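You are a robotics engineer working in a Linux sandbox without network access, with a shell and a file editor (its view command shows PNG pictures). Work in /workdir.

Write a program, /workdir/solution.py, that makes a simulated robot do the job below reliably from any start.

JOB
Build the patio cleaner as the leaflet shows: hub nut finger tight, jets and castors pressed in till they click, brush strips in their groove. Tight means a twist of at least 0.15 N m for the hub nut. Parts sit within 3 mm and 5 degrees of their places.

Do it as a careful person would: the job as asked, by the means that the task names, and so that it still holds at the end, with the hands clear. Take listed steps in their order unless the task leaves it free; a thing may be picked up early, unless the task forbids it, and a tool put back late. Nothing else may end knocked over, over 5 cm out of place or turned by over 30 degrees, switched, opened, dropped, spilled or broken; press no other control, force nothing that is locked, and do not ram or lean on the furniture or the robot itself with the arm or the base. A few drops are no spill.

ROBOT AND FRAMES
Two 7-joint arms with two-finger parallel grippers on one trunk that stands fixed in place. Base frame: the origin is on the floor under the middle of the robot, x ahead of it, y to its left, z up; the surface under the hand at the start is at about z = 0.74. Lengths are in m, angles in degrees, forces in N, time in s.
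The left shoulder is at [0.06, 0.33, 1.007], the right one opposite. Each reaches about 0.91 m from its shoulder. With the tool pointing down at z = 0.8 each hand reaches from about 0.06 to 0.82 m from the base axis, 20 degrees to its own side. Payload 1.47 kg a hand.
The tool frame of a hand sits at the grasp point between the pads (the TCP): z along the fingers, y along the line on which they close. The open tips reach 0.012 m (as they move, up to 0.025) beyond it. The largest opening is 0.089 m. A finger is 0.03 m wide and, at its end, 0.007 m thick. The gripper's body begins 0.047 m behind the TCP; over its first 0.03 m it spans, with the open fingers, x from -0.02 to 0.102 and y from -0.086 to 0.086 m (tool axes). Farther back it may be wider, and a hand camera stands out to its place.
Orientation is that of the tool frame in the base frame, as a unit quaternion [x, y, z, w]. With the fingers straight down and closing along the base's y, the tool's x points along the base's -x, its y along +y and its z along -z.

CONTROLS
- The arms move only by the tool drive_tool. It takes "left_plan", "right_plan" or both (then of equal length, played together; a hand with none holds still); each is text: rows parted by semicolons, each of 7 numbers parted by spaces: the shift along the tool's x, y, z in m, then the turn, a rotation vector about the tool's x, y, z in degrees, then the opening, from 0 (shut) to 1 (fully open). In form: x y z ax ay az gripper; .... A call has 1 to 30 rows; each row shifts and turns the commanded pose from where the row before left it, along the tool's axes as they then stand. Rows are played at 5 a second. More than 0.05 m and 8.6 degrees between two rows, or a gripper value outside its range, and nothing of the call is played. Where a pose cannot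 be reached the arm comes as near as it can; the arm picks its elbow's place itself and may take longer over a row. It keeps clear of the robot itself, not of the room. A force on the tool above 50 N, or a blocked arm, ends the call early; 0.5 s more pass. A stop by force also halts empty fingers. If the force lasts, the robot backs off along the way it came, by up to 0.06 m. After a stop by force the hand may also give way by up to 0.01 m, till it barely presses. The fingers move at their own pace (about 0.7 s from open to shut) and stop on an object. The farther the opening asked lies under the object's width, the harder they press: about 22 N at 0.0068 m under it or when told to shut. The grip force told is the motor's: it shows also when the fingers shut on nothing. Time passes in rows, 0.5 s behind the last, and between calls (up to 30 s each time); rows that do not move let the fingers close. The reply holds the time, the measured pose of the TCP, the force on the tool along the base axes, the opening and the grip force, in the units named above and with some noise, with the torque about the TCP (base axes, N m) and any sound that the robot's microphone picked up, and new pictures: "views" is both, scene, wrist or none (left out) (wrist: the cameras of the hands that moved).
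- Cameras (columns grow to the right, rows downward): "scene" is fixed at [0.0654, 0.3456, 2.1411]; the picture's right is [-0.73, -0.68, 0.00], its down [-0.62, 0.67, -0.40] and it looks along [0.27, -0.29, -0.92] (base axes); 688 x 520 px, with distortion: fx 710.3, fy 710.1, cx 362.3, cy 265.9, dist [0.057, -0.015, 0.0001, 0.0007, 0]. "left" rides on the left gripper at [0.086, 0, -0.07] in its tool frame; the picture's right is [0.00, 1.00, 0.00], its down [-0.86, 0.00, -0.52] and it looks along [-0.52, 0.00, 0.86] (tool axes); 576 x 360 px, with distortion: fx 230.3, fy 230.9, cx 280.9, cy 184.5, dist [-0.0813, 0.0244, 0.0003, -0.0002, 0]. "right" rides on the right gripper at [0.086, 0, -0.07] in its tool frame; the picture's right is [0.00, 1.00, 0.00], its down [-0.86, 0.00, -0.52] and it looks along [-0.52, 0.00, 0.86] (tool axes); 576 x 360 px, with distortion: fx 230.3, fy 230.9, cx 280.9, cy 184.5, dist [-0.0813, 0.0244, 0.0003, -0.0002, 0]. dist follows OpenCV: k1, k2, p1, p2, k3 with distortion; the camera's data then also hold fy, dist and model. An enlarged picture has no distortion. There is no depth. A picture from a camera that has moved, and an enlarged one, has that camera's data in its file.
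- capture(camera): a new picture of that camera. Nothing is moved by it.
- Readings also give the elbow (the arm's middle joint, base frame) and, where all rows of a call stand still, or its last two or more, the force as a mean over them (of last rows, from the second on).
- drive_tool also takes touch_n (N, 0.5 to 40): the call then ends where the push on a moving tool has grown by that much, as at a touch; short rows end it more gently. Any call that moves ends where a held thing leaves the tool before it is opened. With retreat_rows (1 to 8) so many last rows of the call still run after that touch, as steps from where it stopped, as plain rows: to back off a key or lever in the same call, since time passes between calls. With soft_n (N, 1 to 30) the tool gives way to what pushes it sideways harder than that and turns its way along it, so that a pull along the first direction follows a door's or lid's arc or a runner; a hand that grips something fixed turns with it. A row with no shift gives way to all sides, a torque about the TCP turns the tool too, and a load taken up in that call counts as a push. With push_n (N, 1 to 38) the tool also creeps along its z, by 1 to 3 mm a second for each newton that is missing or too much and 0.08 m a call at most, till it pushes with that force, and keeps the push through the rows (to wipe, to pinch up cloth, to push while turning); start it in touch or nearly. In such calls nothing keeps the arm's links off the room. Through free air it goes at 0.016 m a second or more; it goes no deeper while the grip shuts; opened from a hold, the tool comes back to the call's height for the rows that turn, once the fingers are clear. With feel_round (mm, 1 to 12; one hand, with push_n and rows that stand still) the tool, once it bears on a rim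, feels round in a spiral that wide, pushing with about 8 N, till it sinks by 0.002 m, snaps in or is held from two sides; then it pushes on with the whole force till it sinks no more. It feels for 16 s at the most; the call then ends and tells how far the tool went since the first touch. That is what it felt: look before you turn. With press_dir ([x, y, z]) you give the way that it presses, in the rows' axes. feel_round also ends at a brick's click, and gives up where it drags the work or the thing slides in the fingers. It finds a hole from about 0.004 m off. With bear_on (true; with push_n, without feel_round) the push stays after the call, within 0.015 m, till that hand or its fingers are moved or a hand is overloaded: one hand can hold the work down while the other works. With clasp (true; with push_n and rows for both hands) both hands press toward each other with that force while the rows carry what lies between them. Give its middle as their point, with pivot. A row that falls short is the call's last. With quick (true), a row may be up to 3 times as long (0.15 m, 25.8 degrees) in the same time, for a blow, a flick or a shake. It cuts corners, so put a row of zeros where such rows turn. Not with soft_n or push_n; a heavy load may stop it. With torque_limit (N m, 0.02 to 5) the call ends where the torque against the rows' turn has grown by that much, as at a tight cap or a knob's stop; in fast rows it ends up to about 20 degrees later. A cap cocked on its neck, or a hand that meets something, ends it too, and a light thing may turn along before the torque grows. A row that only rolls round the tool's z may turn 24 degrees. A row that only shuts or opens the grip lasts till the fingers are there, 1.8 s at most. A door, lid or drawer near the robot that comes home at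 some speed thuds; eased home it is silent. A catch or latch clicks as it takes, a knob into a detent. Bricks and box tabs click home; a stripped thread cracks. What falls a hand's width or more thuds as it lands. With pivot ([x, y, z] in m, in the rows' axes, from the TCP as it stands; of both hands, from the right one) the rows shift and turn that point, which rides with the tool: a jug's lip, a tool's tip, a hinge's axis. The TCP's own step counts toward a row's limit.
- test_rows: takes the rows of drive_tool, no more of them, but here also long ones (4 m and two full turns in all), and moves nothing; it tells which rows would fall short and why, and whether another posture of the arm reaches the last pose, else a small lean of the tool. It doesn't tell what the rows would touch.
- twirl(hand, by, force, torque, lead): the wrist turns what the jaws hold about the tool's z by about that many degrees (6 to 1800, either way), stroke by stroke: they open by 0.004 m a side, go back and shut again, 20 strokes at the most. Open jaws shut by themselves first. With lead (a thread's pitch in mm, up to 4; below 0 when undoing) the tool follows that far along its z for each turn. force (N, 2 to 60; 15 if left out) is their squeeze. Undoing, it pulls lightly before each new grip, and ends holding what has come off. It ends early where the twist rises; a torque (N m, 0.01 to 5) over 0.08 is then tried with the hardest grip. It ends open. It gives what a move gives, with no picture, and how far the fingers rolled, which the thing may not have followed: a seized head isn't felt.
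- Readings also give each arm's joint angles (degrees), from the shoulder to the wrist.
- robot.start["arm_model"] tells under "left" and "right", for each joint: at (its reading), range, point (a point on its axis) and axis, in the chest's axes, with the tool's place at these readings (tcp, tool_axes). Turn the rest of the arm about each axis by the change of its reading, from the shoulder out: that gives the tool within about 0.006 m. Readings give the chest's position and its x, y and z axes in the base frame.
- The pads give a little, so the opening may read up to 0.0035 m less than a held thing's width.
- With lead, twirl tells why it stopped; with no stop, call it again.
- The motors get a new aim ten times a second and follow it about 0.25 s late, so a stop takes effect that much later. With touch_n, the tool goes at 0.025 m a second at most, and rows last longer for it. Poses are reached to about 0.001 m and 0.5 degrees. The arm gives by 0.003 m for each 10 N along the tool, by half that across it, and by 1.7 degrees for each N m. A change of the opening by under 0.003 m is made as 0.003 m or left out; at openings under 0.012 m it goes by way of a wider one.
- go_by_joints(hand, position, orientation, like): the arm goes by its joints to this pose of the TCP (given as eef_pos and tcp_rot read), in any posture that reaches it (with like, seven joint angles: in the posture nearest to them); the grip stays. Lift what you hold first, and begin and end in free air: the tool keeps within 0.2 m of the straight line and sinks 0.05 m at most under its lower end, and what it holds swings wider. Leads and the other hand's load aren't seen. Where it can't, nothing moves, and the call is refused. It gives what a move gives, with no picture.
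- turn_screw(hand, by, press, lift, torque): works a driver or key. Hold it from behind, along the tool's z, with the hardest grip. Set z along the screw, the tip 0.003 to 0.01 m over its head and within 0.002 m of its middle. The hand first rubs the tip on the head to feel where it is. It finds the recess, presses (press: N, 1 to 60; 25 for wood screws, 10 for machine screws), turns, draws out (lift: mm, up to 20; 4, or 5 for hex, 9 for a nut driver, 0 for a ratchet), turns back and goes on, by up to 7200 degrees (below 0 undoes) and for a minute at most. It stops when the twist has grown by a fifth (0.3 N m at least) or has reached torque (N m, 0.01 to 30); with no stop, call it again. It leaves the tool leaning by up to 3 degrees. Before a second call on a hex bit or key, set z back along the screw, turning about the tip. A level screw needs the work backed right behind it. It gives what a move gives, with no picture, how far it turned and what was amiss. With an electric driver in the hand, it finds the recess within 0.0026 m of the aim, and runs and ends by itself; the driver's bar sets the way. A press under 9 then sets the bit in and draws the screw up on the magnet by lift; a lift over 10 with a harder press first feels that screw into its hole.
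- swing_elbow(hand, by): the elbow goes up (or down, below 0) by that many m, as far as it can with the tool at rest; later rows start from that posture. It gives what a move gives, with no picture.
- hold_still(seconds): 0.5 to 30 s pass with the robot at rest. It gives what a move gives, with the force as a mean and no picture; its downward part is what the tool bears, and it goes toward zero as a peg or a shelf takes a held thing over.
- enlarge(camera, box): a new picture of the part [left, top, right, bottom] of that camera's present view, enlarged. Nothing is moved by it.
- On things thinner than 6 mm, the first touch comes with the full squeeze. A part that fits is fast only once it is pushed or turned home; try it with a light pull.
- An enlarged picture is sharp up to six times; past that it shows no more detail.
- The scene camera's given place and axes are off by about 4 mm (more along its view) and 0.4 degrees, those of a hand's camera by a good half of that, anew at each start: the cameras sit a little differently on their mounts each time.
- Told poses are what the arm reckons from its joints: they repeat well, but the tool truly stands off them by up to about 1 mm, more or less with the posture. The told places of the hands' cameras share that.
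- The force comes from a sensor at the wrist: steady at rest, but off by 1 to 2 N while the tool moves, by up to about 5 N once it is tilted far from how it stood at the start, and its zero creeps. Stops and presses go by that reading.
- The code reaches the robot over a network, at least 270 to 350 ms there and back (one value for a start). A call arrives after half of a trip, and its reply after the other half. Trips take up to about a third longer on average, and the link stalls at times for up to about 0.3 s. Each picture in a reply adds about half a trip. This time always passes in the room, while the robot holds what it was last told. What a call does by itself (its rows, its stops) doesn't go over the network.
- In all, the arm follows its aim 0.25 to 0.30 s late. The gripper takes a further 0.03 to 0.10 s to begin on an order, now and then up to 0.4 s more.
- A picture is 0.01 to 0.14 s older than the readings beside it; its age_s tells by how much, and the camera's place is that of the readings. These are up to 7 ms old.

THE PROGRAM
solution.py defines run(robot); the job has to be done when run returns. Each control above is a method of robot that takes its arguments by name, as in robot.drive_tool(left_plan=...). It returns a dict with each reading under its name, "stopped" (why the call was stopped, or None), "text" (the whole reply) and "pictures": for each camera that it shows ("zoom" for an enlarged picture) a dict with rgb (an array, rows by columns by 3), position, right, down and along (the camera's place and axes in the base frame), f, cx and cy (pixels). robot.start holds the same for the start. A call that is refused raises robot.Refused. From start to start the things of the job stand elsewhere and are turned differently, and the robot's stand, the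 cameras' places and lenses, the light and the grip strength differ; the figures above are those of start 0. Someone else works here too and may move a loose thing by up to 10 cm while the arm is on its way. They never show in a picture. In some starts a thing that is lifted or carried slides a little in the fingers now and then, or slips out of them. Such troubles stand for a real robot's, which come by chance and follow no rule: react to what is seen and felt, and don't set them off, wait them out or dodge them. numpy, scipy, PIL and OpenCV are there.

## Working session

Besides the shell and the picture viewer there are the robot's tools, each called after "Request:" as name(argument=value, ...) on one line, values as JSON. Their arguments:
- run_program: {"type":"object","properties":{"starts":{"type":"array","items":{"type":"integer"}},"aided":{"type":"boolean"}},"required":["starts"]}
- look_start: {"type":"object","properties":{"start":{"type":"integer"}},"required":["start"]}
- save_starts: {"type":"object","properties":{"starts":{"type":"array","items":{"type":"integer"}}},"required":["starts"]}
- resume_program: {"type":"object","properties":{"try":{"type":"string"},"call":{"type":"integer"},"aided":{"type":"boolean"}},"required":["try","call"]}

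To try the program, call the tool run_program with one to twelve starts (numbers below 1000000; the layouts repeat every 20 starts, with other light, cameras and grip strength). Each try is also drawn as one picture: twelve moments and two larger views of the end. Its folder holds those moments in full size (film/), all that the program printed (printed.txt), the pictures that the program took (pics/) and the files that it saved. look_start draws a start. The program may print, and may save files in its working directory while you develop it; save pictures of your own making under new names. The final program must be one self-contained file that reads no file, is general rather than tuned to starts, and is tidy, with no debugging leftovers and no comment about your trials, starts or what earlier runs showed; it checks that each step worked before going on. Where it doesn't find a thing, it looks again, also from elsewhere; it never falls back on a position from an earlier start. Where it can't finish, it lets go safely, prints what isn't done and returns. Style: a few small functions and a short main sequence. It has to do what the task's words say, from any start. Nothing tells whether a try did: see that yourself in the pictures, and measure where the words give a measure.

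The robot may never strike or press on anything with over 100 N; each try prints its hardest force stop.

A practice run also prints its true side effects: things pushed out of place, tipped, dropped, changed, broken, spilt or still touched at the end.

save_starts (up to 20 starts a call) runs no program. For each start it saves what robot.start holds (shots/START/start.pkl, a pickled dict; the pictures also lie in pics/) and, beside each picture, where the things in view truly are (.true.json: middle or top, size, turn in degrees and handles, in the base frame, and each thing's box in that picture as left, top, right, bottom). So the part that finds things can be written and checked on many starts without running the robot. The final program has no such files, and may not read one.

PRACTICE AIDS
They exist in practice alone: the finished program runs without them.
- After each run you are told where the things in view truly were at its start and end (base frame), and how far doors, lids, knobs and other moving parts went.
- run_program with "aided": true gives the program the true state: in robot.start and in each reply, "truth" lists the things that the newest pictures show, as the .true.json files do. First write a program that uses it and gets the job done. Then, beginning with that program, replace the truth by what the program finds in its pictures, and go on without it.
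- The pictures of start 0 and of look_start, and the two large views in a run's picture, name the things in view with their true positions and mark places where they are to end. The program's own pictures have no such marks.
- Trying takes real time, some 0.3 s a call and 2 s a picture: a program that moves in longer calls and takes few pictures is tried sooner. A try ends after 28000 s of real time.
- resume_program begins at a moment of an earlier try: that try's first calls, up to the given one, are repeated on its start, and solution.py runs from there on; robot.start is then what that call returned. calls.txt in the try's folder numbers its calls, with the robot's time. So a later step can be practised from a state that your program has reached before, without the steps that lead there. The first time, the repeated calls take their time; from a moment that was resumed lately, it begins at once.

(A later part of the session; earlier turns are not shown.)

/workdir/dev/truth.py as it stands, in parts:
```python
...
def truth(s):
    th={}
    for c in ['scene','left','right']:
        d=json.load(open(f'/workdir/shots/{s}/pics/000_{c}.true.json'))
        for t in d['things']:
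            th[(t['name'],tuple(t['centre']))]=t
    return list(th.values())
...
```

```bash
cd /workdir; cat src/c_sight.py src/d_world.py
```

```text
# ---------------------------------------------------------------- fitting shapes to pictures

MOUNT = frame(origin=(85.7, 0, -69.9)) @ turn('y', -31.15) @ turn('z', 90)
TRIALS = np.random.default_rng(0).normal(size=(100, 6)).repeat(2, 0) * np.tile([[1], [-1]], (100, 1))


def ramp(values, low, high):
    return np.clip((values - low) / (high - low), 0, 1)


class Picture:
    """An enlarged picture of a hand's camera, with the poses of that camera and of the tool."""

    def __init__(self, data, mount=MOUNT, grey=None):
        axes = Rotation.from_matrix(np.array([data['right'], data['down'], data['along']]).T).as_matrix()
        self.tool = frame(axes, 1000 * np.array(data['position'])) @ inverse(MOUNT)
        self.camera = self.tool @ mount
        self.eye = self.camera[:3, 3]
        self.focal, self.centre = data['f'], np.array([data['cx'], data['cy']])
        sharp, soft = (cv2.GaussianBlur(data['rgb'].astype(np.float32), (0, 0), blur) + 12 for blur in (1, 5))
        self.slope = [cv2.Sobel(sharp, -1, dx, 1 - dx) / 8 / soft for dx in (1, 0)]
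        self.log = np.log(sharp)
        red, light, blue = np.moveaxis(self.log - (np.log(140) if grey is None else grey), -1, 0).astype(np.float32)
        red, blue = red - light, blue - light
        plain = ramp(red, -0.22, -0.1) * ramp(red, 0.4, 0.25) * ramp(blue, -0.35, -0.2) * ramp(blue, 0.2, 0.1)
        self.density = self.focal / (self.eye[2] - BOARD)
        lighter = light - cv2.blur(light, (int(50 * self.density),) * 2)
        glare = ramp(sharp[..., :2].min(-1), 250, 262)
        self.colours = {'red': ramp(red, 0.3, 0.55), 'teal': ramp(red, -0.15, -0.3), 'dark': -light,
                        'blue': ramp(blue, 0.12, 0.25) * ramp(red, -0.4, -0.28),
                        'brass': np.maximum(ramp(blue, -0.25, -0.42), 0.7 * glare),
                        'black': plain * ramp(light, -0.45, -0.8),
                        'grey': plain * ramp(np.minimum(lighter, light + 0.6), -0.05, -0.2),
                        'white': plain * ramp(lighter, 0.08, 0.25)}

    def project(self, points, camera=None):
        local = apply(inverse(self.camera if camera is None else camera), points)
        return self.focal / local[..., 2:] * local[..., :2] + self.centre

    def onto(self, pixels, height):
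        """Where the rays through these pixels reach a height."""
        rays = (np.asarray(pixels) - self.centre) / self.focal @ self.camera[:3, :2].T + self.camera[:3, 2]
        return self.eye + rays * (height - self.eye[2]) / rays[..., 2:]

    def shows(self, points):
        pixels = self.project(points)
        return np.all((pixels > 2) & (pixels < np.array(self.log.shape[1::-1]) - 3), -1)

    def read(self, image, points):
        """The values of an image of this picture's size at rows of points in the room."""
        return cv2.remap(image, self.project(points).astype(np.float32), None, cv2.INTER_LINEAR)

    def contrast(self, pixels, normals):
        """How clear an edge (0 to 1) runs across each normal at its row of pixels."""
        across, down = (cv2.remap(slope, pixels.astype(np.float32), None, cv2.INTER_LINEAR) for slope in self.slope)
        nx, ny = normals[:, 0, None, None], normals[:, 1, None, None]
        strength = np.maximum(length(across * nx + down * ny) - 0.7 * length(across * ny - down * nx), 0)
        return strength / (strength + 0.04)


def probe_edges(picture, shape, pose, offsets):
    """For each edge point: how a change of pose shifts it sideways, and the contrast at sideways offsets."""
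    points, directions = shape.edges(apply(inverse(pose), picture.eye))
    points, directions = apply(pose, points), directions @ pose[:3, :3].T
    inside = picture.shows(points)
    if not inside.any():
        return np.zeros((1, 6)), np.zeros((1, len(offsets)))
    points, directions, pixels = points[inside], directions[inside], picture.project(points[inside])
    across = unit(np.cross(directions, points - picture.eye))
    normals = unit(picture.project(points + 0.1 * directions) - pixels)[:, ::-1] * [1, -1]
    strides = normals * ((picture.project(points + across) - pixels) * normals).sum(1, keepdims=True)
    return (np.c_[across, np.radians(np.cross(points - pose[:3, 3], across))],
            picture.contrast(pixels[:, None] + strides[:, None] * offsets[:, None], normals))


def probe_all(pictures, shape, pose, offsets):
    return map(np.vstack, zip(*[probe_edges(picture, shape, pose, offsets) for picture in pictures]))


def snap(pictures, shape, pose, span):
    """The pose, shifted by up to the span each way to where most edges agree."""
    slopes, clear = probe_all(pictures, shape, pose, np.linspace(-2, 2, 97) * span)
    steps = np.mgrid[-24:25:4, -24:25:4, -24:25:4].reshape(3, -1).T
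    columns = np.rint(48 + steps @ slopes[:, :3].T).astype(int)
    agreement = ndimage.maximum_filter1d(clear, 3, 1)[np.arange(len(clear)), columns].mean(1)
    return shift(*steps[np.argmax(agreement - 0.001 * length(steps))] * span / 24) @ pose


def fit(pictures, shape, guess, doubt, span=0, reaches=(1.5, 1.5, 0.8, 0.5, 0.4)):
    """Moves a pose till the shape's edges lie on the pictures' edges; gives it and how clear those are.

    The doubt about the guess is (mm, degrees), or six such figures for the base's axes.
    """
    pose = snap(pictures, shape, guess, span) if span else guess
    stiffness = 1 / np.repeat(doubt, 6 // len(doubt)) ** 2
    for reach in reaches:
        offsets = np.linspace(-2, 2, 33) * reach
        slopes, clear = probe_all(pictures, shape, pose, offsets)
        clear *= (clear == ndimage.maximum_filter1d(clear, 3, 1)) * np.exp(-0.5 * (offsets / reach) ** 2)
        gaps, clear, noise, step = offsets[clear.argmax(1)], clear.max(1), 0.1 + 0.3 * reach, np.zeros(6)
        for tolerance in (4 * noise, 2 * noise, noise, noise):
            weights = clear / (1 + ((gaps - slopes @ step) / tolerance) ** 2) * 60 * len(pictures) / len(gaps) / noise ** 2
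            step = np.linalg.solve(slopes.T * weights @ slopes + np.diag(stiffness),
                                   slopes.T @ (weights * gaps) - stiffness * difference(guess, pose))
        pose = stepped(pose, step)
    return pose, clear.mean()


def colour_match(picture, colours, shape, pose, steps, stride=1):
    """For each step from a pose: how much painted face shows its colour, and how much is in view."""
    eye = apply(inverse(pose), picture.eye - steps[:, :3].mean(0))
    match, area, turns = np.zeros(len(steps)), np.full(len(steps), 1e-9), np.radians(steps[:, 3:])
    for colour, points, normals in shape.paints:
        seen = np.flatnonzero(((eye - points) * normals).sum(1) > 0)[::stride]
        seen = seen[shape.seen(points[seen], eye)]
        if len(seen):
            arms, normals, toward = (v[seen] @ pose[:3, :3].T for v in (points, normals, unit(eye - points)))
            weights = np.maximum((normals * toward).sum(1) + turns @ np.cross(normals, toward).T, 0)
            swings = (turns @ np.cross(np.eye(3)[:, None], arms).reshape(3, -1)).reshape(len(steps), -1, 3)
            match += (weights * picture.read(colours[colour], pose[:3, 3] + steps[:, None, :3] + arms + swings)).sum(1)
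            area += weights.sum(1)
    return match, area


def settle(pictures, shape, guess, doubt):
    """Moves a pose by trial till the shape's paint covers most of its colours in the pictures."""
    pose, doubt = guess, np.repeat(doubt, 6 // len(doubt))
    for size in (1, 0.8, 0.6, 0.4, 0.3, 0.2):
        steps = TRIALS * doubt * size
        match, area = np.sum([colour_match(picture, picture.colours, shape, pose, steps) for picture in pictures], 0)
        gain = (match - 0.45 * area) / area.mean() - 0.01 * (((difference(guess, pose) + steps) / doubt) ** 2).sum(1)
        pose = stepped(pose, steps[np.argsort(gain)[-12:]].mean(0))
    return pose


def judge(pictures, shape, guess, doubt, **options):
    """Like fit, but rated by both edges and colours."""
    pose, clear = fit(pictures, shape, guess, doubt, **options)
    match, area = np.sum([colour_match(p, p.colours, shape, pose, np.zeros((1, 6))) for p in pictures], 0)
    return pose, clear * ramp(match[0] / area[0], -0.2, 0.75)


def best_of(results):
    return max(results, key=lambda result: result[1], default=(None, 0))


# ---------------------------------------------------------------- the workplace

def block(low, high, pitch):
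    """Points on the top and the walls of a box."""
    axes = [np.linspace(a, b, 2 + int((b - a) / pitch)) for a, b in zip(low, high)]
    points = np.array(list(itertools.product(*axes)))
    return points[np.any(points == high, 1) | np.any(points[:, :2] == low[:2], 1)]


def stances(kind):
    """The ways a part can rest on a level surface, each with a well-coloured spot of it over the origin."""
    if kind == 'strip':
        spot, turns = (0, 0, 15), [(yaw, roll) for yaw in range(0, 360, 10) for roll in (0, 90, -90)]
    elif kind == 'bar':
        spot, turns = (83, 0, 15), [(yaw, 0) for yaw in range(0, 360, 3)]
    elif kind in ('jet', 'castor'):
        spot, turns = (0, 0, 8), [(0, 0), (0, 180)] + [(yaw, roll) for yaw in range(0, 360, 24) for roll in (90, 125)]
    else:
        spot, turns = (0, 0, 5), [(0, 0)] + [(yaw, 35) for yaw in range(0, 360, 45)]
    poses = [turn('z', yaw) @ turn('x', roll) @ shift(*np.negative(spot)) for yaw, roll in turns]
    return [shift(0, 0, -apply(pose, SHAPES[kind].cloud)[:, 2].min()) @ pose for pose in poses]


STANCES = {kind: stances(kind) for kind in ('jet', 'strip', 'castor', 'bar', 'bearing', 'nut', 'sleeve')}
TRIES = dict(jet=5,strip=4,castor=16,bar=2,bearing=4,nut=2,sleeve=2)
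FIXTURES = np.vstack([block((60, -339, 8), (96, -147, 17), 3), block((-16, -277, 8), (19, -188, 12), 3),
                      block((72, -520, 0), (400, -402, 85), 9)])
LEAFLET = apply(turn('y', -63), block((0, -210, -1), (297, 210, 0), 9))
DECK_BODY = np.vstack([Piece(None, [(6, 91, 95), (30, 103, 119), (41.5, 103, 119)]).skin(3)[0],
                       Piece(None, [(6, 0, 20), (14, 0, 20), (14.1, 0, 6), (58, 0, 5)]).skin(3)[0],
                       *[apply(lug, block((-17, -12, 26), (11, 12, 41.5), 3)) for lug in LUGS]])


class Part:
    def __init__(self, kind, pose, quality=1.0):
        self.kind, self.shape, self.pose, self.quality = kind, SHAPES[kind], pose, quality

    @property
    def place(self):
        return self.pose[:3, 3]

    @property
    def cloud(self):
        return apply(self.pose, self.shape.cloud)


class World:
    """What is known about the table: the board, the deck, the leaflet, the loose and the built-in parts."""

    def __init__(self, deck, leaflet):
        self.board, self.deck, self.leaflet, self.loose, self.built = deck, deck, leaflet, [], []

    def ground(self, points):
        x, y, _ = np.moveaxis(apply(inverse(self.board), points), -1, 0)
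        in_deck = length(np.asarray(points)[..., :2] - self.deck[:2, 3]) < 95
        return np.where(in_deck, BOARD + 6, np.where((np.abs(x + 20) < 155) & (np.abs(y) < 360), BOARD, TABLE))

    def is_open(self, points):
        """Whether points are over the table and not behind the leaflet or in the bin."""
        x, y, _ = apply(inverse(self.board), points).T
        behind, beside, _ = apply(inverse(self.leaflet), points).T
        return (x > -222) & (np.abs(y) < 560) & ((x < 72) | (y > -402)) & ((behind < 0) | (np.abs(beside) > 210))

    def fixed_points(self):
        return np.vstack([apply(self.board, FIXTURES), apply(self.leaflet, LEAFLET), apply(self.deck, DECK_BODY),
                          *[apply(self.deck, part.cloud) for part in self.built]])

    def obstacles(self, without=None):
        return np.vstack([self.fixed_points(), *[part.cloud for part in self.loose if part is not without]])


def blot(picture, colours, points, size, names=None):
    """Clears the colour maps where these points, grown to a size, cover the picture."""
    pixels = picture.project(points[picture.shows(points)]).round().astype(int)
    covered = np.zeros(picture.log.shape[:2], np.uint8)
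    covered[pixels[:, 1], pixels[:, 0]] = 1
    width = int(size * picture.density) | 1
    covered = cv2.dilate(covered, np.ones((width, width)))
    return {**colours, **{name: colours[name] * (1 - covered) for name in names or colours}}


def likely_places(picture, colours, world, kind):
    """Places on the table, a few mm apart, where the picture has the main colour of a kind of part."""
    pitch = round(4 * picture.density)
    nearby = cv2.blur(colours[SHAPES[kind].paints[0][0]], (3 * pitch, 3 * pitch))[::pitch, ::pitch]
    places = picture.onto(pitch * np.argwhere(nearby > 0.1)[:, ::-1], BOARD + 10)
    places[:, 2] = world.ground(places)
    return places[world.is_open(places)]


def find_parts(picture, world):
    """The loose parts that a picture shows."""
    colours, found = blot(picture, picture.colours, world.fixed_points(), 4, ('brass', 'white', 'grey')), []
    for kind, poses in STANCES.items():
        shape, places = SHAPES[kind], likely_places(picture, colours, world, kind)
        stride = 1 + len(shape.paints[0][1]) // 100
        if not len(places):
            continue
        match = np.array([np.divide(*colour_match(picture, colours, shape, pose, np.c_[places, 0 * places], stride)) for pose in poses])
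        for _ in range(8):
            if match.max() < 0.45:
                break
            near = length(places - places[match.max(0).argmax()]) < 14
            local = match * near
            guesses = [shift(*places[local[i].argmax()]) @ poses[i] for i in np.argsort(-local.max(1))[:TRIES[kind]]
                       if local[i].max() > 0.7 * local.max()]
            if kind == 'strip':
                guesses = [settle([picture], shape, guess, (4, 6)) for guess in guesses]
            pose, _ = best_of(judge([picture], shape, guess, (3, 8), reaches=(2, 1.5, 0.8)) for guess in guesses)
            part = Part(kind, *judge([picture], shape, pose, (2, 6), span=3))
            if part.quality > 0.25:
                found.append(part)
            if part.quality > 0.35:
                colours = blot(picture, colours, part.cloud, 4)
                near |= length(places[:, None, :2] - part.cloud[::9, :2]).min(1) < 14
            match[:, near] = 0
    return found
```

```bash
cd /workdir; cat dev/lib1.py dev/e5.py dev/vt.py dev/t1.py dev/t8.py
```

```text
import numpy as np, cv2, pickle
from PIL import Image
from scipy.spatial.transform import Rotation as Rot
np.set_printoptions(precision=4, suppress=True, linewidth=220)
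UP = np.array([0, 0, 1.0])
wrap = lambda a: (a + 180) % 360 - 180
azim = lambda v: np.degrees(np.arctan2(v[1], v[0]))
Rz = lambda a: Rot.from_euler('z', a, degrees=True).as_matrix()
CAM_R = np.array([[0, 1, 0], [-0.856, 0, -0.517], [-0.517, 0, 0.856]]).T
CAM_P = np.array([0.0855, 0, -0.0695])

def down_R(yaw, tilt=0.0):
    return Rz(yaw) @ np.diag([1.0, -1, -1]) @ Rot.from_euler('y', -tilt, degrees=True).as_matrix()
def tip(w): return np.sqrt(0.055 ** 2 - (w / 2 - 0.009) ** 2) - 0.030

class Hand:
    def __init__(s, robot, side):
        s.r, s.side = robot, side
        s.sign = 1 if side == 'left' else -1
        s.shoulder = np.array([0.06, 0.33 * s.sign, 1.007])
        s.take(robot.start); s.open = s.w / 0.089
        s.cp, s.cR = s.p, s.R
        if s.g > 5: s.open = 0
        ref = azim(s.p - s.shoulder) + s.sign * s.q[6]
        s.yaw = ref + wrap(azim(s.R[:, 1]) + 90 - ref)
    def take(s, r):
        s.last = r
        s.p = np.array(r[s.side + '_eef_pos']); s.R = Rot.from_quat(r[s.side + '_tcp_rot']).as_matrix()
        s.w = r[s.side + '_grip_width']; s.F = np.array(r[s.side + '_ft_force']); s.T = np.array(r[s.side + '_torque'])
        s.q = np.array(r[s.side + '_joint angles']); s.g = r[s.side + '_gripper_force']
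        return r
    def sync(s):
        s.cp, s.cR = s.p, s.R
        s.yaw += wrap(azim(s.R[:, 1]) + 90 - s.yaw)
    def show(s, tag=''):
        extra = [l for l in s.last['text'].split('\n') if not l.startswith(('chest', 't:')) and l.split(':')[0].split('_', 1)[-1] not in ('eef_pos', 'tcp_rot', 'ft_force', 'torque', 'grip_width', 'gripper_force', 'joint angles', 'elbow') and 'joints allow' not in l]
        print(tag, 't', s.last['t'], 'p', s.p, 'err', np.round((s.p - s.cp) * 1000, 1), 'yaw %.1f' % s.yaw, 'w', s.w, 'g', s.g, 'F', s.F, 'T', s.T, 'q', s.q.round().astype(int), [e[:110] for e in extra] or '')
    def rows(s, p, R, step=0.04, ang=8.0):
        p = np.array(p, float)
        ref = azim(p - s.shoulder)
        y0 = s.yaw; y1 = ref + wrap(azim(R[:, 1]) + 90 - ref)
        if abs(wrap(y1 - y0)) < 15: y1 = y0 + wrap(y1 - y0)
        A = Rz(-y0) @ s.cR; rv = Rot.from_matrix(A.T @ Rz(-y1) @ R).as_rotvec()
        n = int(max(1, np.ceil(np.linalg.norm(p - s.cp) / step), np.ceil((np.hypot(np.degrees(np.linalg.norm(rv)), y1 - y0)) / ang)))
        Rs = [Rz(y0 + (y1 - y0) * i / n) @ A @ Rot.from_rotvec(rv * i / n).as_matrix() for i in range(n + 1)]
        return [[*(a.T @ (p - s.cp) / n), *Rot.from_matrix(a.T @ b).as_rotvec(degrees=True), s.open] for a, b in zip(Rs, Rs[1:])]
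    def drive(s, rows, **kw):
        for i in range(0, len(rows), 30):
            txt = '; '.join(' '.join('%.5f' % v for v in r) for r in rows[i:i + 30])
            s.take(s.r.drive_tool(**{s.side + '_plan': txt}, **kw))
            for r in rows[i:i + 30]:
                s.cp = s.cp + s.cR @ r[:3]; s.cR = s.cR @ Rot.from_rotvec(r[3:6], degrees=True).as_matrix()
                s.yaw += wrap(azim(s.cR[:, 1]) + 90 - s.yaw)
            if s.last['stopped'] or 'push_n' in kw or np.linalg.norm(s.p - s.cp) > 0.004:
                s.sync(); break
        return s.last
    def go(s, p, R=None, step=0.04, ang=8.0, **kw):
        return s.drive(s.rows(p, s.cR if R is None else R, step, ang), **kw)
    def by(s, d, **kw): return s.go(s.cp + d, **kw)
    def grip(s, width, n=1):
        s.open = float(np.clip(width / 0.089, 0, 1))
        return s.drive([[0] * 6 + [s.open]] * n)
    def still(s, n=3, **kw):
        return s.drive([[0] * 6 + [s.open]] * n, **kw)
    def call(s, name, **kw):
        s.take(getattr(s.r, name)(hand=s.side, **kw)); s.sync(); return s.last
    def over(s, p, R, z=0.9):
        s.go([*s.cp[:2], max(z, s.cp[2])]); s.go([*p[:2], z], R)

def project(c, P):
    d = np.atleast_2d(P) - c['position']
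    z = d @ c['along']; x = d @ c['right'] / z; y = d @ c['down'] / z
    if 'dist' in c:
        k1, k2, p1, p2, k3 = c['dist']; r2 = x * x + y * y; g = 1 + k1 * r2 + k2 * r2 * r2
        x, y = x * g + 2 * p1 * x * y + p2 * (r2 + 2 * x * x), y * g + p1 * (r2 + 2 * y * y) + 2 * p2 * x * y
    return np.stack([c['f'] * x + c['cx'], c.get('fy', c['f']) * y + c['cy']], -1)

CAMS = {}
def cam_of(robot, name):
    if name not in CAMS:
        CAMS[name] = robot.start['pictures'].get(name) if name in robot.start['pictures'] else robot.capture(camera=name)['pictures'][name]
    return CAMS[name]
def cam_now(robot, hand):
    c = dict(cam_of(robot, hand.side))
    c['position'] = hand.p + hand.R @ CAM_P
    c['right'], c['down'], c['along'] = (hand.R @ CAM_R).T
    return c
def save(name, pic, hand=None):
    Image.fromarray(pic['rgb']).save(name + '.png')
    d = dict(pic)
    if hand: d['tp'], d['tR'], d['w'] = hand.p, hand.R, hand.w
    pickle.dump(d, open(name + '.pkl', 'wb'))
NP = [0]
def zoom(robot, hand, P, k, name, tell=''):
    c = cam_of(robot, 'scene') if hand == 'scene' else cam_now(robot, hand)
    H, W = c['rgb'].shape[:2]
    u, v = project(c, P)[0]; w, h = W / k / 2, H / k / 2
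    u = np.clip(u, w, W - w); v = np.clip(v, h, H - h)
    r = robot.enlarge(camera='scene' if hand == 'scene' else hand.side, box=[int(u - w), int(v - h), int(u + w), int(v + h)])
    NP[0] += 1
    r['pictures']['zoom']['truth'] = r.get('truth')
    save('p%02d_%s' % (NP[0], name), r['pictures']['zoom'], None if hand == 'scene' else hand)
    for t in r.get('truth', []):
        if tell and tell in t['name'] and np.linalg.norm(np.array(t['centre']) - P) < 0.08: print('   TRUE', name, t['name'], t['centre'], t['yaw'], t['tilt'], t['foot_top_z'])
    return r
def true(robot, name): return [t for t in robot.start['truth'] if name in t['name']]

def reach(H, p, R):
    z = R[:, 2]; d = p - H.shoulder; u = d - z * (d @ z); u /= np.linalg.norm(u)
    return np.linalg.norm(d - 0.2468 * z - 0.076 * u)
def view(H, P, dist, yaw, tilt, off=0.0):
    """pose with P on the camera ray that is off degrees above the optical axis"""
    R = down_R(yaw, tilt)
    ray = R @ CAM_R @ [0, -np.sin(np.radians(off)), np.cos(np.radians(off))]
    return np.array(P) - dist * ray - R @ CAM_P, R
def shot(robot, H, box, name):
    r = robot.enlarge(camera=H.side, box=box) if box else robot.capture(camera=H.side)
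    p = r['pictures']['zoom' if box else H.side]; p['truth'] = r.get('truth'); NP[0] += 1
    save('p%02d_%s' % (NP[0], name), p, H); return r

def run(robot):
    L, H = Hand(robot, 'left'), Hand(robot, 'right')
    T = {}
    def note(r):
        for t in r.get('truth') or []:
            if 'cleaner' in t['name']: T[t['name']] = t
        return r
    def go(A, p, R):
        A.go(p, R)
        if np.linalg.norm(A.p - p) > 0.005: A.show('SHORT %.3f' % reach(A, p, R))
    PL, PR = np.array([0.25, 0.55, 1.0]), np.array([0.25, -0.55, 1.0])
    L.go(PL, down_R(50)); L.call('swing_elbow', by=0.3)
    H.call('swing_elbow', by=0.3)
    go(H, *view(H, [0.5, -0.02, 0.75], 0.48, 0, -18, 13)); H.call('swing_elbow', by=0.3)
    note(shot(robot, H, None, 'wide'))
    D = np.array(T['cleaner deck']['centre']); D[2] = 0.75
    things = []
    def tiles(A, ys):
        for i, y in enumerate(ys):
            for x in (-0.09, 0.14)[::1 - 2 * (i % 2)]:
                go(A, *view(A, D + [x, y, 0], 0.33, 0, -18, 13))
                r = shot(robot, A, [137, 35, 425, 215], 'tile')
                for t in r['truth']:
                    if 'cleaner' not in t['name'] and not any(t['centre'] == o['centre'] for o in things): things.append(t)
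    def calib(A):
        az = azim(D - A.shoulder)
        for dy, tilt in ((-100, 0), (0, -25), (100, 0)):
            go(A, *view(A, D + [0, 0, 0.04], 0.26, az + dy, tilt, 13))
            shot(robot, A, [109, 15, 453, 230], 'cal_' + A.side)
    def hover(A, P, name, yaw=None, k=4):
        az = azim(P - A.shoulder) if yaw is None else yaw
        for tilt in (0, -15, -30, -40):
            R = down_R(az, tilt); p = P - R[:, 2] * 0.02 + [0, 0, 0.065]
            if reach(A, p, R) < 0.62: break
        A.go([*A.cp[:2], max(A.cp[2], 0.86)]); A.go([*p[:2], 0.86], R); go(A, p, R)
        r = zoom(robot, A, P, k, name)
        c = [t for t in r['truth'] if name in t['name']]
        return min(c, key=lambda t: np.linalg.norm(t['centre'] - P)) if c else None
    def carry(A, t, name, dia):
        P = np.array(t['centre']); yaw = None
        if name == 'strip':
            P[:2] += 0.0121 * np.array([np.cos(np.radians(t['yaw'] + 90)), np.sin(np.radians(t['yaw'] + 90))])
        if name in ('strip', 'bar'):
            az = azim(P - A.shoulder); yaw = az + (t['yaw'] - az + 90) % 180 - 90
        t2 = hover(A, np.array(t['centre']), name, yaw, 4 if yaw is None else 1.5)
        if t2 is None or np.linalg.norm(np.subtract(t2['centre'], t['centre'])) > 0.003: print('MOVED', name, t['centre'], t2 and t2['centre']); return
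        if t['tilt'] > 3 or abs(A.cR[2, 2]) < 0.99: return
        z = t['foot_top_z'][0] + 0.027 + (0.011 if name == 'strip' else 0)
        A.grip(dia + 0.016); A.go([*P[:2], z + 0.03]); A.go([*P[:2], z], touch_n=6)
        if A.last['stopped']: print('BUMP', name); A.by([0, 0, 0.07]); return
        A.grip(0); p0, R0 = A.cp, A.cR
        rel0 = A.R.T @ (np.array(t['centre']) - A.p); out = []
        for i, q in enumerate([[*P[:2], 0.86], [*D[:2], 0.87], [*P[:2], 0.86]]):
            A.go(q)
            r = zoom(robot, A, A.p - [0, 0, 0.025], 3 if yaw is None else 1.3, name + '_held')
            c = [u for u in r['truth'] if name in u['name']]
            if not c: out.append('unseen w %.4f' % A.w); continue
            u = min(c, key=lambda t: np.linalg.norm(t['centre'] - A.p))
            out.append('%s y%d t%d w%.1f' % (np.round((A.R.T @ (np.array(u['centre']) - A.p) - rel0) * 1000).astype(int), u['yaw'] - t['yaw'], u['tilt'], A.w * 1000))
        print('carry', name, ' | '.join(out))
        A.go(p0 + [0, 0, 0.012]); A.go(p0, touch_n=4); A.grip(dia + 0.016); A.by([0, 0, 0.07])
    calib(H); tiles(H, (0, -0.28))
    for t in things:
        if t['name'].split()[-1] in ('castor', 'jet'): hover(H, np.array(t['centre']), t['name'].split()[-1])
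    for name, dia in (('bearing', 0.032), ('sleeve', 0.022), ('nut', 0.028), ('bar', 0.029)):
        for t in things:
            if name in t['name']: carry(H, t, name, dia)
    H.by([0, 0, 0.1]); H.go(PR, down_R(-50))
    things.clear()
    L.go([0.4, 0.3, 1.0], down_R(0)); calib(L); tiles(L, (0.28,))
    for t in things:
        if 'strip' in t['name']: carry(L, t, 'strip', 0.008)
    print('end', L.q, H.q)
"""dev helpers for offline vision tests"""
import pickle, glob, sys, time, os
import numpy as np, cv2
from PIL import Image
np.set_printoptions(precision=2, suppress=True, linewidth=200)
for f in sorted(glob.glob('/workdir/src/[a-d]_*.py')): exec(compile(open(f).read(), f, 'exec'))
def load(f): return pickle.load(open(f, 'rb'))
def pic(f, mount=MOUNT, grey=None):
    d = load(f); p = Picture(d, mount, grey); p.rgb = d['rgb']; p.truth = d.get('truth') or []; p.name = f; return p
def overlay(p, items, k=2, crop=None, text=None, gain=1.3):
    im = cv2.resize(np.clip(p.rgb * gain, 0, 255).astype(np.uint8), None, fx=k, fy=k, interpolation=cv2.INTER_CUBIC); allp = []
    for shape, pose in items:
        P, _ = shape.edges(apply(inverse(pose), p.camera[:3, 3])); uv = (p.project(apply(pose, P)) + .5) * k - .5; allp.append(uv)
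        for u, v in uv:
            if abs(u) < 1e4 and abs(v) < 1e4: cv2.circle(im, (int(u * 16), int(v * 16)), 12, (255, 0, 255), -1, cv2.LINE_AA, 4)
    if crop:
        uv = np.vstack(allp); c = ((uv.min(0) + uv.max(0)) / 2); 
        im = cv2.getRectSubPix(im, crop, (float(round(c[0])), float(round(c[1]))))
    if text: cv2.putText(im, text, (3, 14), 0, 0.45, (255, 255, 0), 1, cv2.LINE_AA)
    return im
def sheet(ims, cols, out='/workdir/pics/a.png'):
    h = max(i.shape[0] for i in ims); w = max(i.shape[1] for i in ims)
    M = np.zeros((h * ((len(ims) + cols - 1) // cols), w * cols, 3), np.uint8)
    for k, i in enumerate(ims): M[k // cols * h:k // cols * h + i.shape[0], k % cols * w:k % cols * w + i.shape[1]] = i
    Image.fromarray(M).save(out)
def tr(p, name, near=None):
    c = [t for t in p.truth if name in t['name']]
    if not c: return None
    if near is None: return min(c, key=lambda t: length(p.project(np.array(t['centre']) * 1000) - [288, 179]))
    return min(c, key=lambda t: length(np.array(t['centre']) * 1000 - near))
exec(open('/workdir/dev/vt.py').read())
out={}; G={}; DK={}
def calibrate(pictures, poses, deck):
    marks = DECK.cloud[::len(DECK.cloud) // 12]
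    doubt = np.array([3, 3, 3, 0.4, 0.4, 0.4, 50, 50, 0.3, 0.05, 0.05, 20])
    def misses(x):
        return np.r_[np.ravel([p.project(apply(deck @ nudge(x[6:]), marks), p.tool @ MOUNT @ nudge(x[:6])) - p.project(apply(pose, marks)) for p, pose in zip(pictures, poses)]) / 2, x / doubt]
    r = least_squares(misses, np.zeros(12)); 
    return r.x, np.sqrt(np.mean(r.fun[:-12]**2))*2
for s in range(10):
  for side in ('left','right'):
    ps=[pic(f) for f in sorted(glob.glob(f'/workdir/runs/007_start{s}/p*cal_{side}.pkl'))]
    t=tr(ps[0],'deck'); D=shift(t['centre'][0]*1000,t['centre'][1]*1000,750)
    t0=time.time(); fits=[fit([p],DECK,D,(6,1),span=9) for p in ps]
    x,res=calibrate(ps,[f[0] for f in fits],D); out[s,side]=MOUNT@nudge(x[:6]); DK[s]=D@nudge(x[6:])
    G[s,side]=np.median(np.vstack([p.read(p.log,apply(f[0],DECK.pieces[0].skin(10)[0])[None])[0] for p,f in zip(ps,fits)]),0)
    print(s,side,np.array([f[1] for f in fits]),x[:8],x[11].round(2),'%.2f px'%res,'%.2fs'%(time.time()-t0))
pickle.dump(out,open('/workdir/dev/mounts.pkl','wb')); pickle.dump(G,open('/workdir/dev/grey.pkl','wb')); pickle.dump(DK,open('/workdir/dev/decks.pkl','wb'))
exec(open('/workdir/dev/vt.py').read())
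M,G,DK=[pickle.load(open(f'/workdir/dev/{n}.pkl','rb')) for n in('mounts','grey','decks')]
MID={'castor':(0,0,6),'jet':(0,0,1.5),'bearing':(0,0,5),'sleeve':(0,0,5),'nut':(0,0,6.5),'bar':(0,0,8),'strip':(0,-12.3,15.5)}
LF={0:(818,-58,2),1:(736,-79,2),2:(780,-40,10),3:(870,-14,1),4:(850,170,-12),5:(922,-61,2),6:(810,0,2),7:(885,80,3),8:(778,-88,0),9:(801,41,-7)}
ims=[]; good={k:[] for k in SHAPES}; bad={k:[] for k in SHAPES}; miss=[]; T=0; n=0
for s in eval(sys.argv[1]):
    W=World(DK[s],shift(*LF[s][:2],740)@turn('z',LF[s][2])@shift(-96.5,0,0))
    for i,f in enumerate(sorted(glob.glob(f'/workdir/runs/007_start{s}/p*_tile.pkl'))):
        side='right' if i<4 else 'left'; p=pic(f,M[s,side],G[s,side]); t0=time.time(); F=find_parts(p,W); T+=time.time()-t0; n+=1; seen=[]; odd=False
        for q in F:
            c=apply(q.pose,MID[q.kind]); t=tr(p,q.kind,c); e=length(np.array(t['centre'])*1000-c) if t else 99
            if e<12: good[q.kind].append((q.quality,e,abs(angle_between(q.pose[:3,2],UP)-t['tilt']))); seen.append(t); odd|=q.quality<.4 or good[q.kind][-1][2]>15
            elif p.shows(q.cloud).mean()>.85: bad[q.kind].append(round(float(q.quality),2)); odd|=q.quality>.4
        for t in p.truth:
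            k=[k for k in SHAPES if k in t['name']]
            if k and t not in seen and p.shows(np.array(t['centre'])*1000+np.array([[1,1,0],[-1,-1,0],[1,-1,0],[-1,1,0]])*(60 if k[0] in('bar','strip') else 15)).all(): miss.append((s,i,k[0])); odd=True
        if odd: ims.append(overlay(p,[(q.shape,q.pose) for q in F],1,None,'%d/%d '%(s,i)+' '.join('%s%d'%(q.kind[:3],q.quality*100) for q in F),1))
for k in SHAPES:
    g=np.array(good[k]); print(k,len(g),'q',np.percentile(g[:,0],[0,10,50]),'err',np.percentile(g[:,1],[50,90,100]),'tilt',np.percentile(g[:,2],[50,90,100]),'false',sorted(bad[k])[::-1][:10])
print('miss',miss,'%.1fs/pic'%(T/n),len(ims))
if ims: sheet(ims[:12],3)
```

View /workdir/start0/pics/000_scene.png

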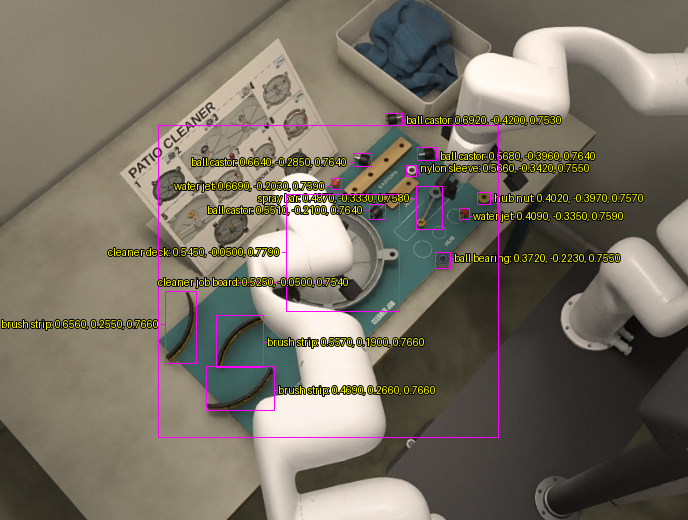

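```bash
cd /workdir; cat dev/truth.py dev/mont.py dev/mk.sh dev/last.sh; ls runs/007_start1 | head -80 | tr '\n' ' '; python3 dev/mont.py pics/a.png 3 1 runs/007_start{1,5,8}/p01_wide.png runs/007_start1/p0[5-8]_tile.png runs/007_start5/p0[5-6]_tile.png
```

```text
import json,pickle
import numpy as np
def truth(s):
    th={}
    for c in ['scene','left','right']:
        d=json.load(open(f'/workdir/shots/{s}/pics/000_{c}.true.json'))
        for t in d['things']:
            th[(t['name'],tuple(t['centre']))]=t
    return list(th.values())
def start(s):
    return pickle.load(open(f'/workdir/shots/{s}/start.pkl','rb'))
import sys,glob
from PIL import Image, ImageDraw
def mont(files,out,cols=3,scale=1.0):
    ims=[Image.open(f).convert('RGB') for f in files]
    w=int(max(i.width for i in ims)*scale); h=int(max(i.height for i in ims)*scale)
    rows=(len(ims)+cols-1)//cols
    M=Image.new('RGB',(w*cols,h*rows))
    for k,(i,f) in enumerate(zip(ims,files)):
        i=i.resize((int(i.width*scale),int(i.height*scale)),Image.LANCZOS)
        ImageDraw.Draw(i).text((3,3),f.split('/')[-1][:-4],fill=(255,255,0))
        M.paste(i,((k%cols)*w,(k//cols)*h))
    M.save(out)
if __name__=='__main__':
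    mont(sys.argv[4:],sys.argv[1],int(sys.argv[2]),float(sys.argv[3]))
#!/bin/bash
# usage: mk.sh lib exp  -> solution.py
cat "$@" > /workdir/solution.py; python3 -m py_compile /workdir/solution.py
#!/bin/bash
cd /workdir; date; d=$(ls -d runs/* | tail -1); echo $d; cut -c1-${1:-520} $d/printed.txt; ls $d/p[0-9]*.png >/dev/null 2>&1 && python3 dev/mont.py pics/a.png ${2:-4} ${3:-0.85} $d/p[0-9]*.png
calls.txt film film.png p01_wide.pkl p01_wide.png p02_cal_right.pkl p02_cal_right.png p03_cal_right.pkl p03_cal_right.png p04_cal_right.pkl p04_cal_right.png p05_tile.pkl p05_tile.png p06_tile.pkl p06_tile.png p07_tile.pkl p07_tile.png p08_tile.pkl p08_tile.png p09_jet.pkl p09_jet.png p10_jet.pkl p10_jet.png p11_castor.pkl p11_castor.png p12_castor.pkl p12_castor.png p13_castor.pkl p13_castor.png p14_castor.pkl p14_castor.png p15_bearing.pkl p15_bearing.png p16_sleeve.pkl p16_sleeve.png p17_sleeve_held.pkl p17_sleeve_held.png p18_sleeve_held.pkl p18_sleeve_held.png p19_sleeve_held.pkl p19_sleeve_held.png p20_nut.pkl p20_nut.png p21_nut_held.pkl p21_nut_held.png p22_nut_held.pkl p22_nut_held.png p23_nut_held.pkl p23_nut_held.png p24_bar.pkl p24_bar.png p25_bar_held.pkl p25_bar_held.png p26_bar_held.pkl p26_bar_held.png p27_bar_held.pkl p27_bar_held.png p28_cal_left.pkl p28_cal_left.png p29_cal_left.pkl p29_cal_left.png p30_cal_left.pkl p30_cal_left.png p31_tile.pkl p31_tile.png p32_tile.pkl p32_tile.png p33_strip.pkl p33_strip.png p34_strip_held.pkl p34_strip_held.png p35_strip_held.pkl p35_strip_held.png p36_strip_held.pkl p36_strip_held.png p37_strip.pkl p37_strip.png p38_strip_held.pkl p38_strip_held.png p39_strip_held.pkl 
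```

View /workdir/pics/a.png

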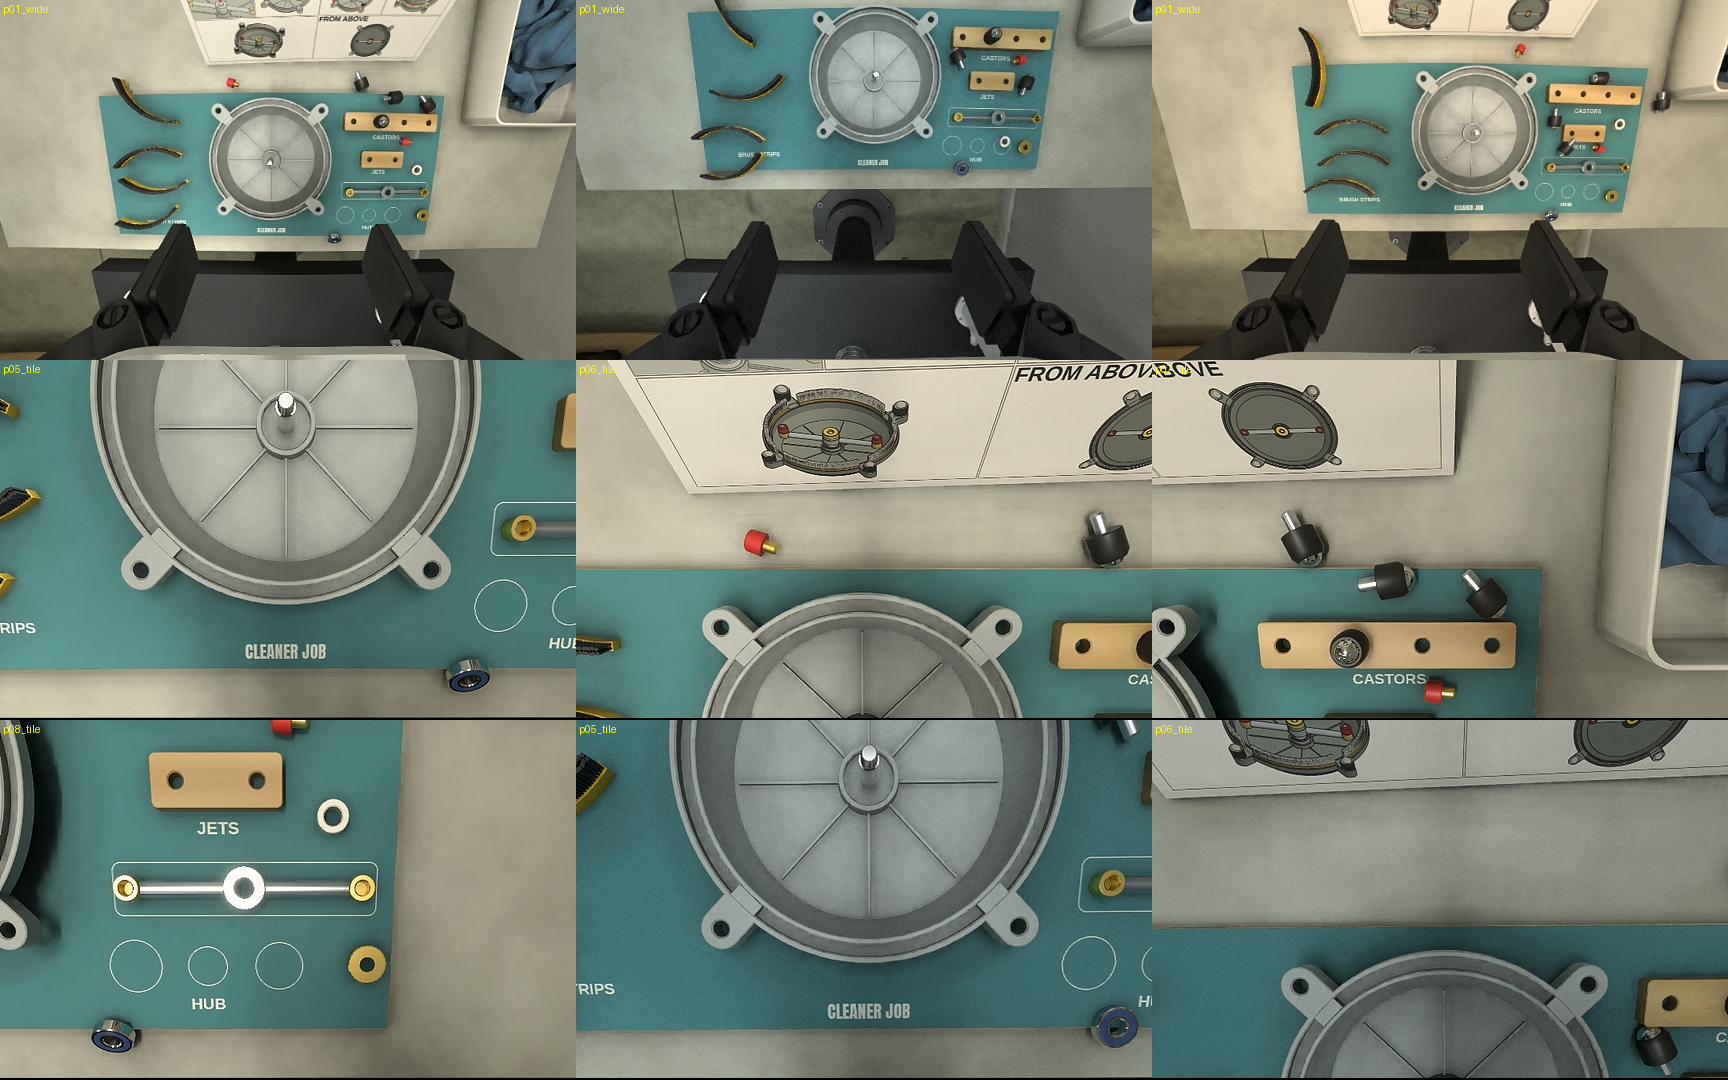

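```bash
cd /workdir; python3 dev/mont.py pics/a.png 4 0.8 runs/007_start1/p{09_jet,11_castor,12_castor,15_bearing,18_sleeve_held,22_nut_held,24_bar,26_bar_held,33_strip,34_strip_held,35_strip_held,39_strip_held}.png; python3 - <<'E'
import sys; sys.path.insert(0,'dev')
from truth import *
for s in range(20):
    T=truth(s); D=[t for t in T if 'deck' in t['name']][0]['centre']
    print(s,[ (t['name'].split()[-1][:3],int(t['centre'][0]*1000),int(t['centre'][1]*1000),int(t['tilt'])) for t in T if any(k in t['name'] for k in('strip','nut','bar','sleeve','bearing')) and (t['tilt']>5 or t['centre'][0]>0.72 or abs(t['centre'][1])>0.45)])
E
```

```text
0 []
1 [('bea', 265, -143, 39)]
2 [('bea', 266, -238, 41)]
3 []
4 []
5 [('str', 423, 242, 11), ('str', 723, 221, 17)]
6 [('bea', 312, -204, 29)]
7 [('str', 389, 300, 17)]
8 [('bea', 315, -284, 36), ('str', 619, 209, 15)]
9 []
10 []
11 []
12 [('str', 580, 271, 11)]
13 []
14 [('bea', 313, -129, 32)]
15 [('str', 613, 230, 91)]
16 [('str', 717, 363, 92)]
17 [('bea', 365, -150, 37)]
18 []
19 [('str', 625, 236, 11)]
```

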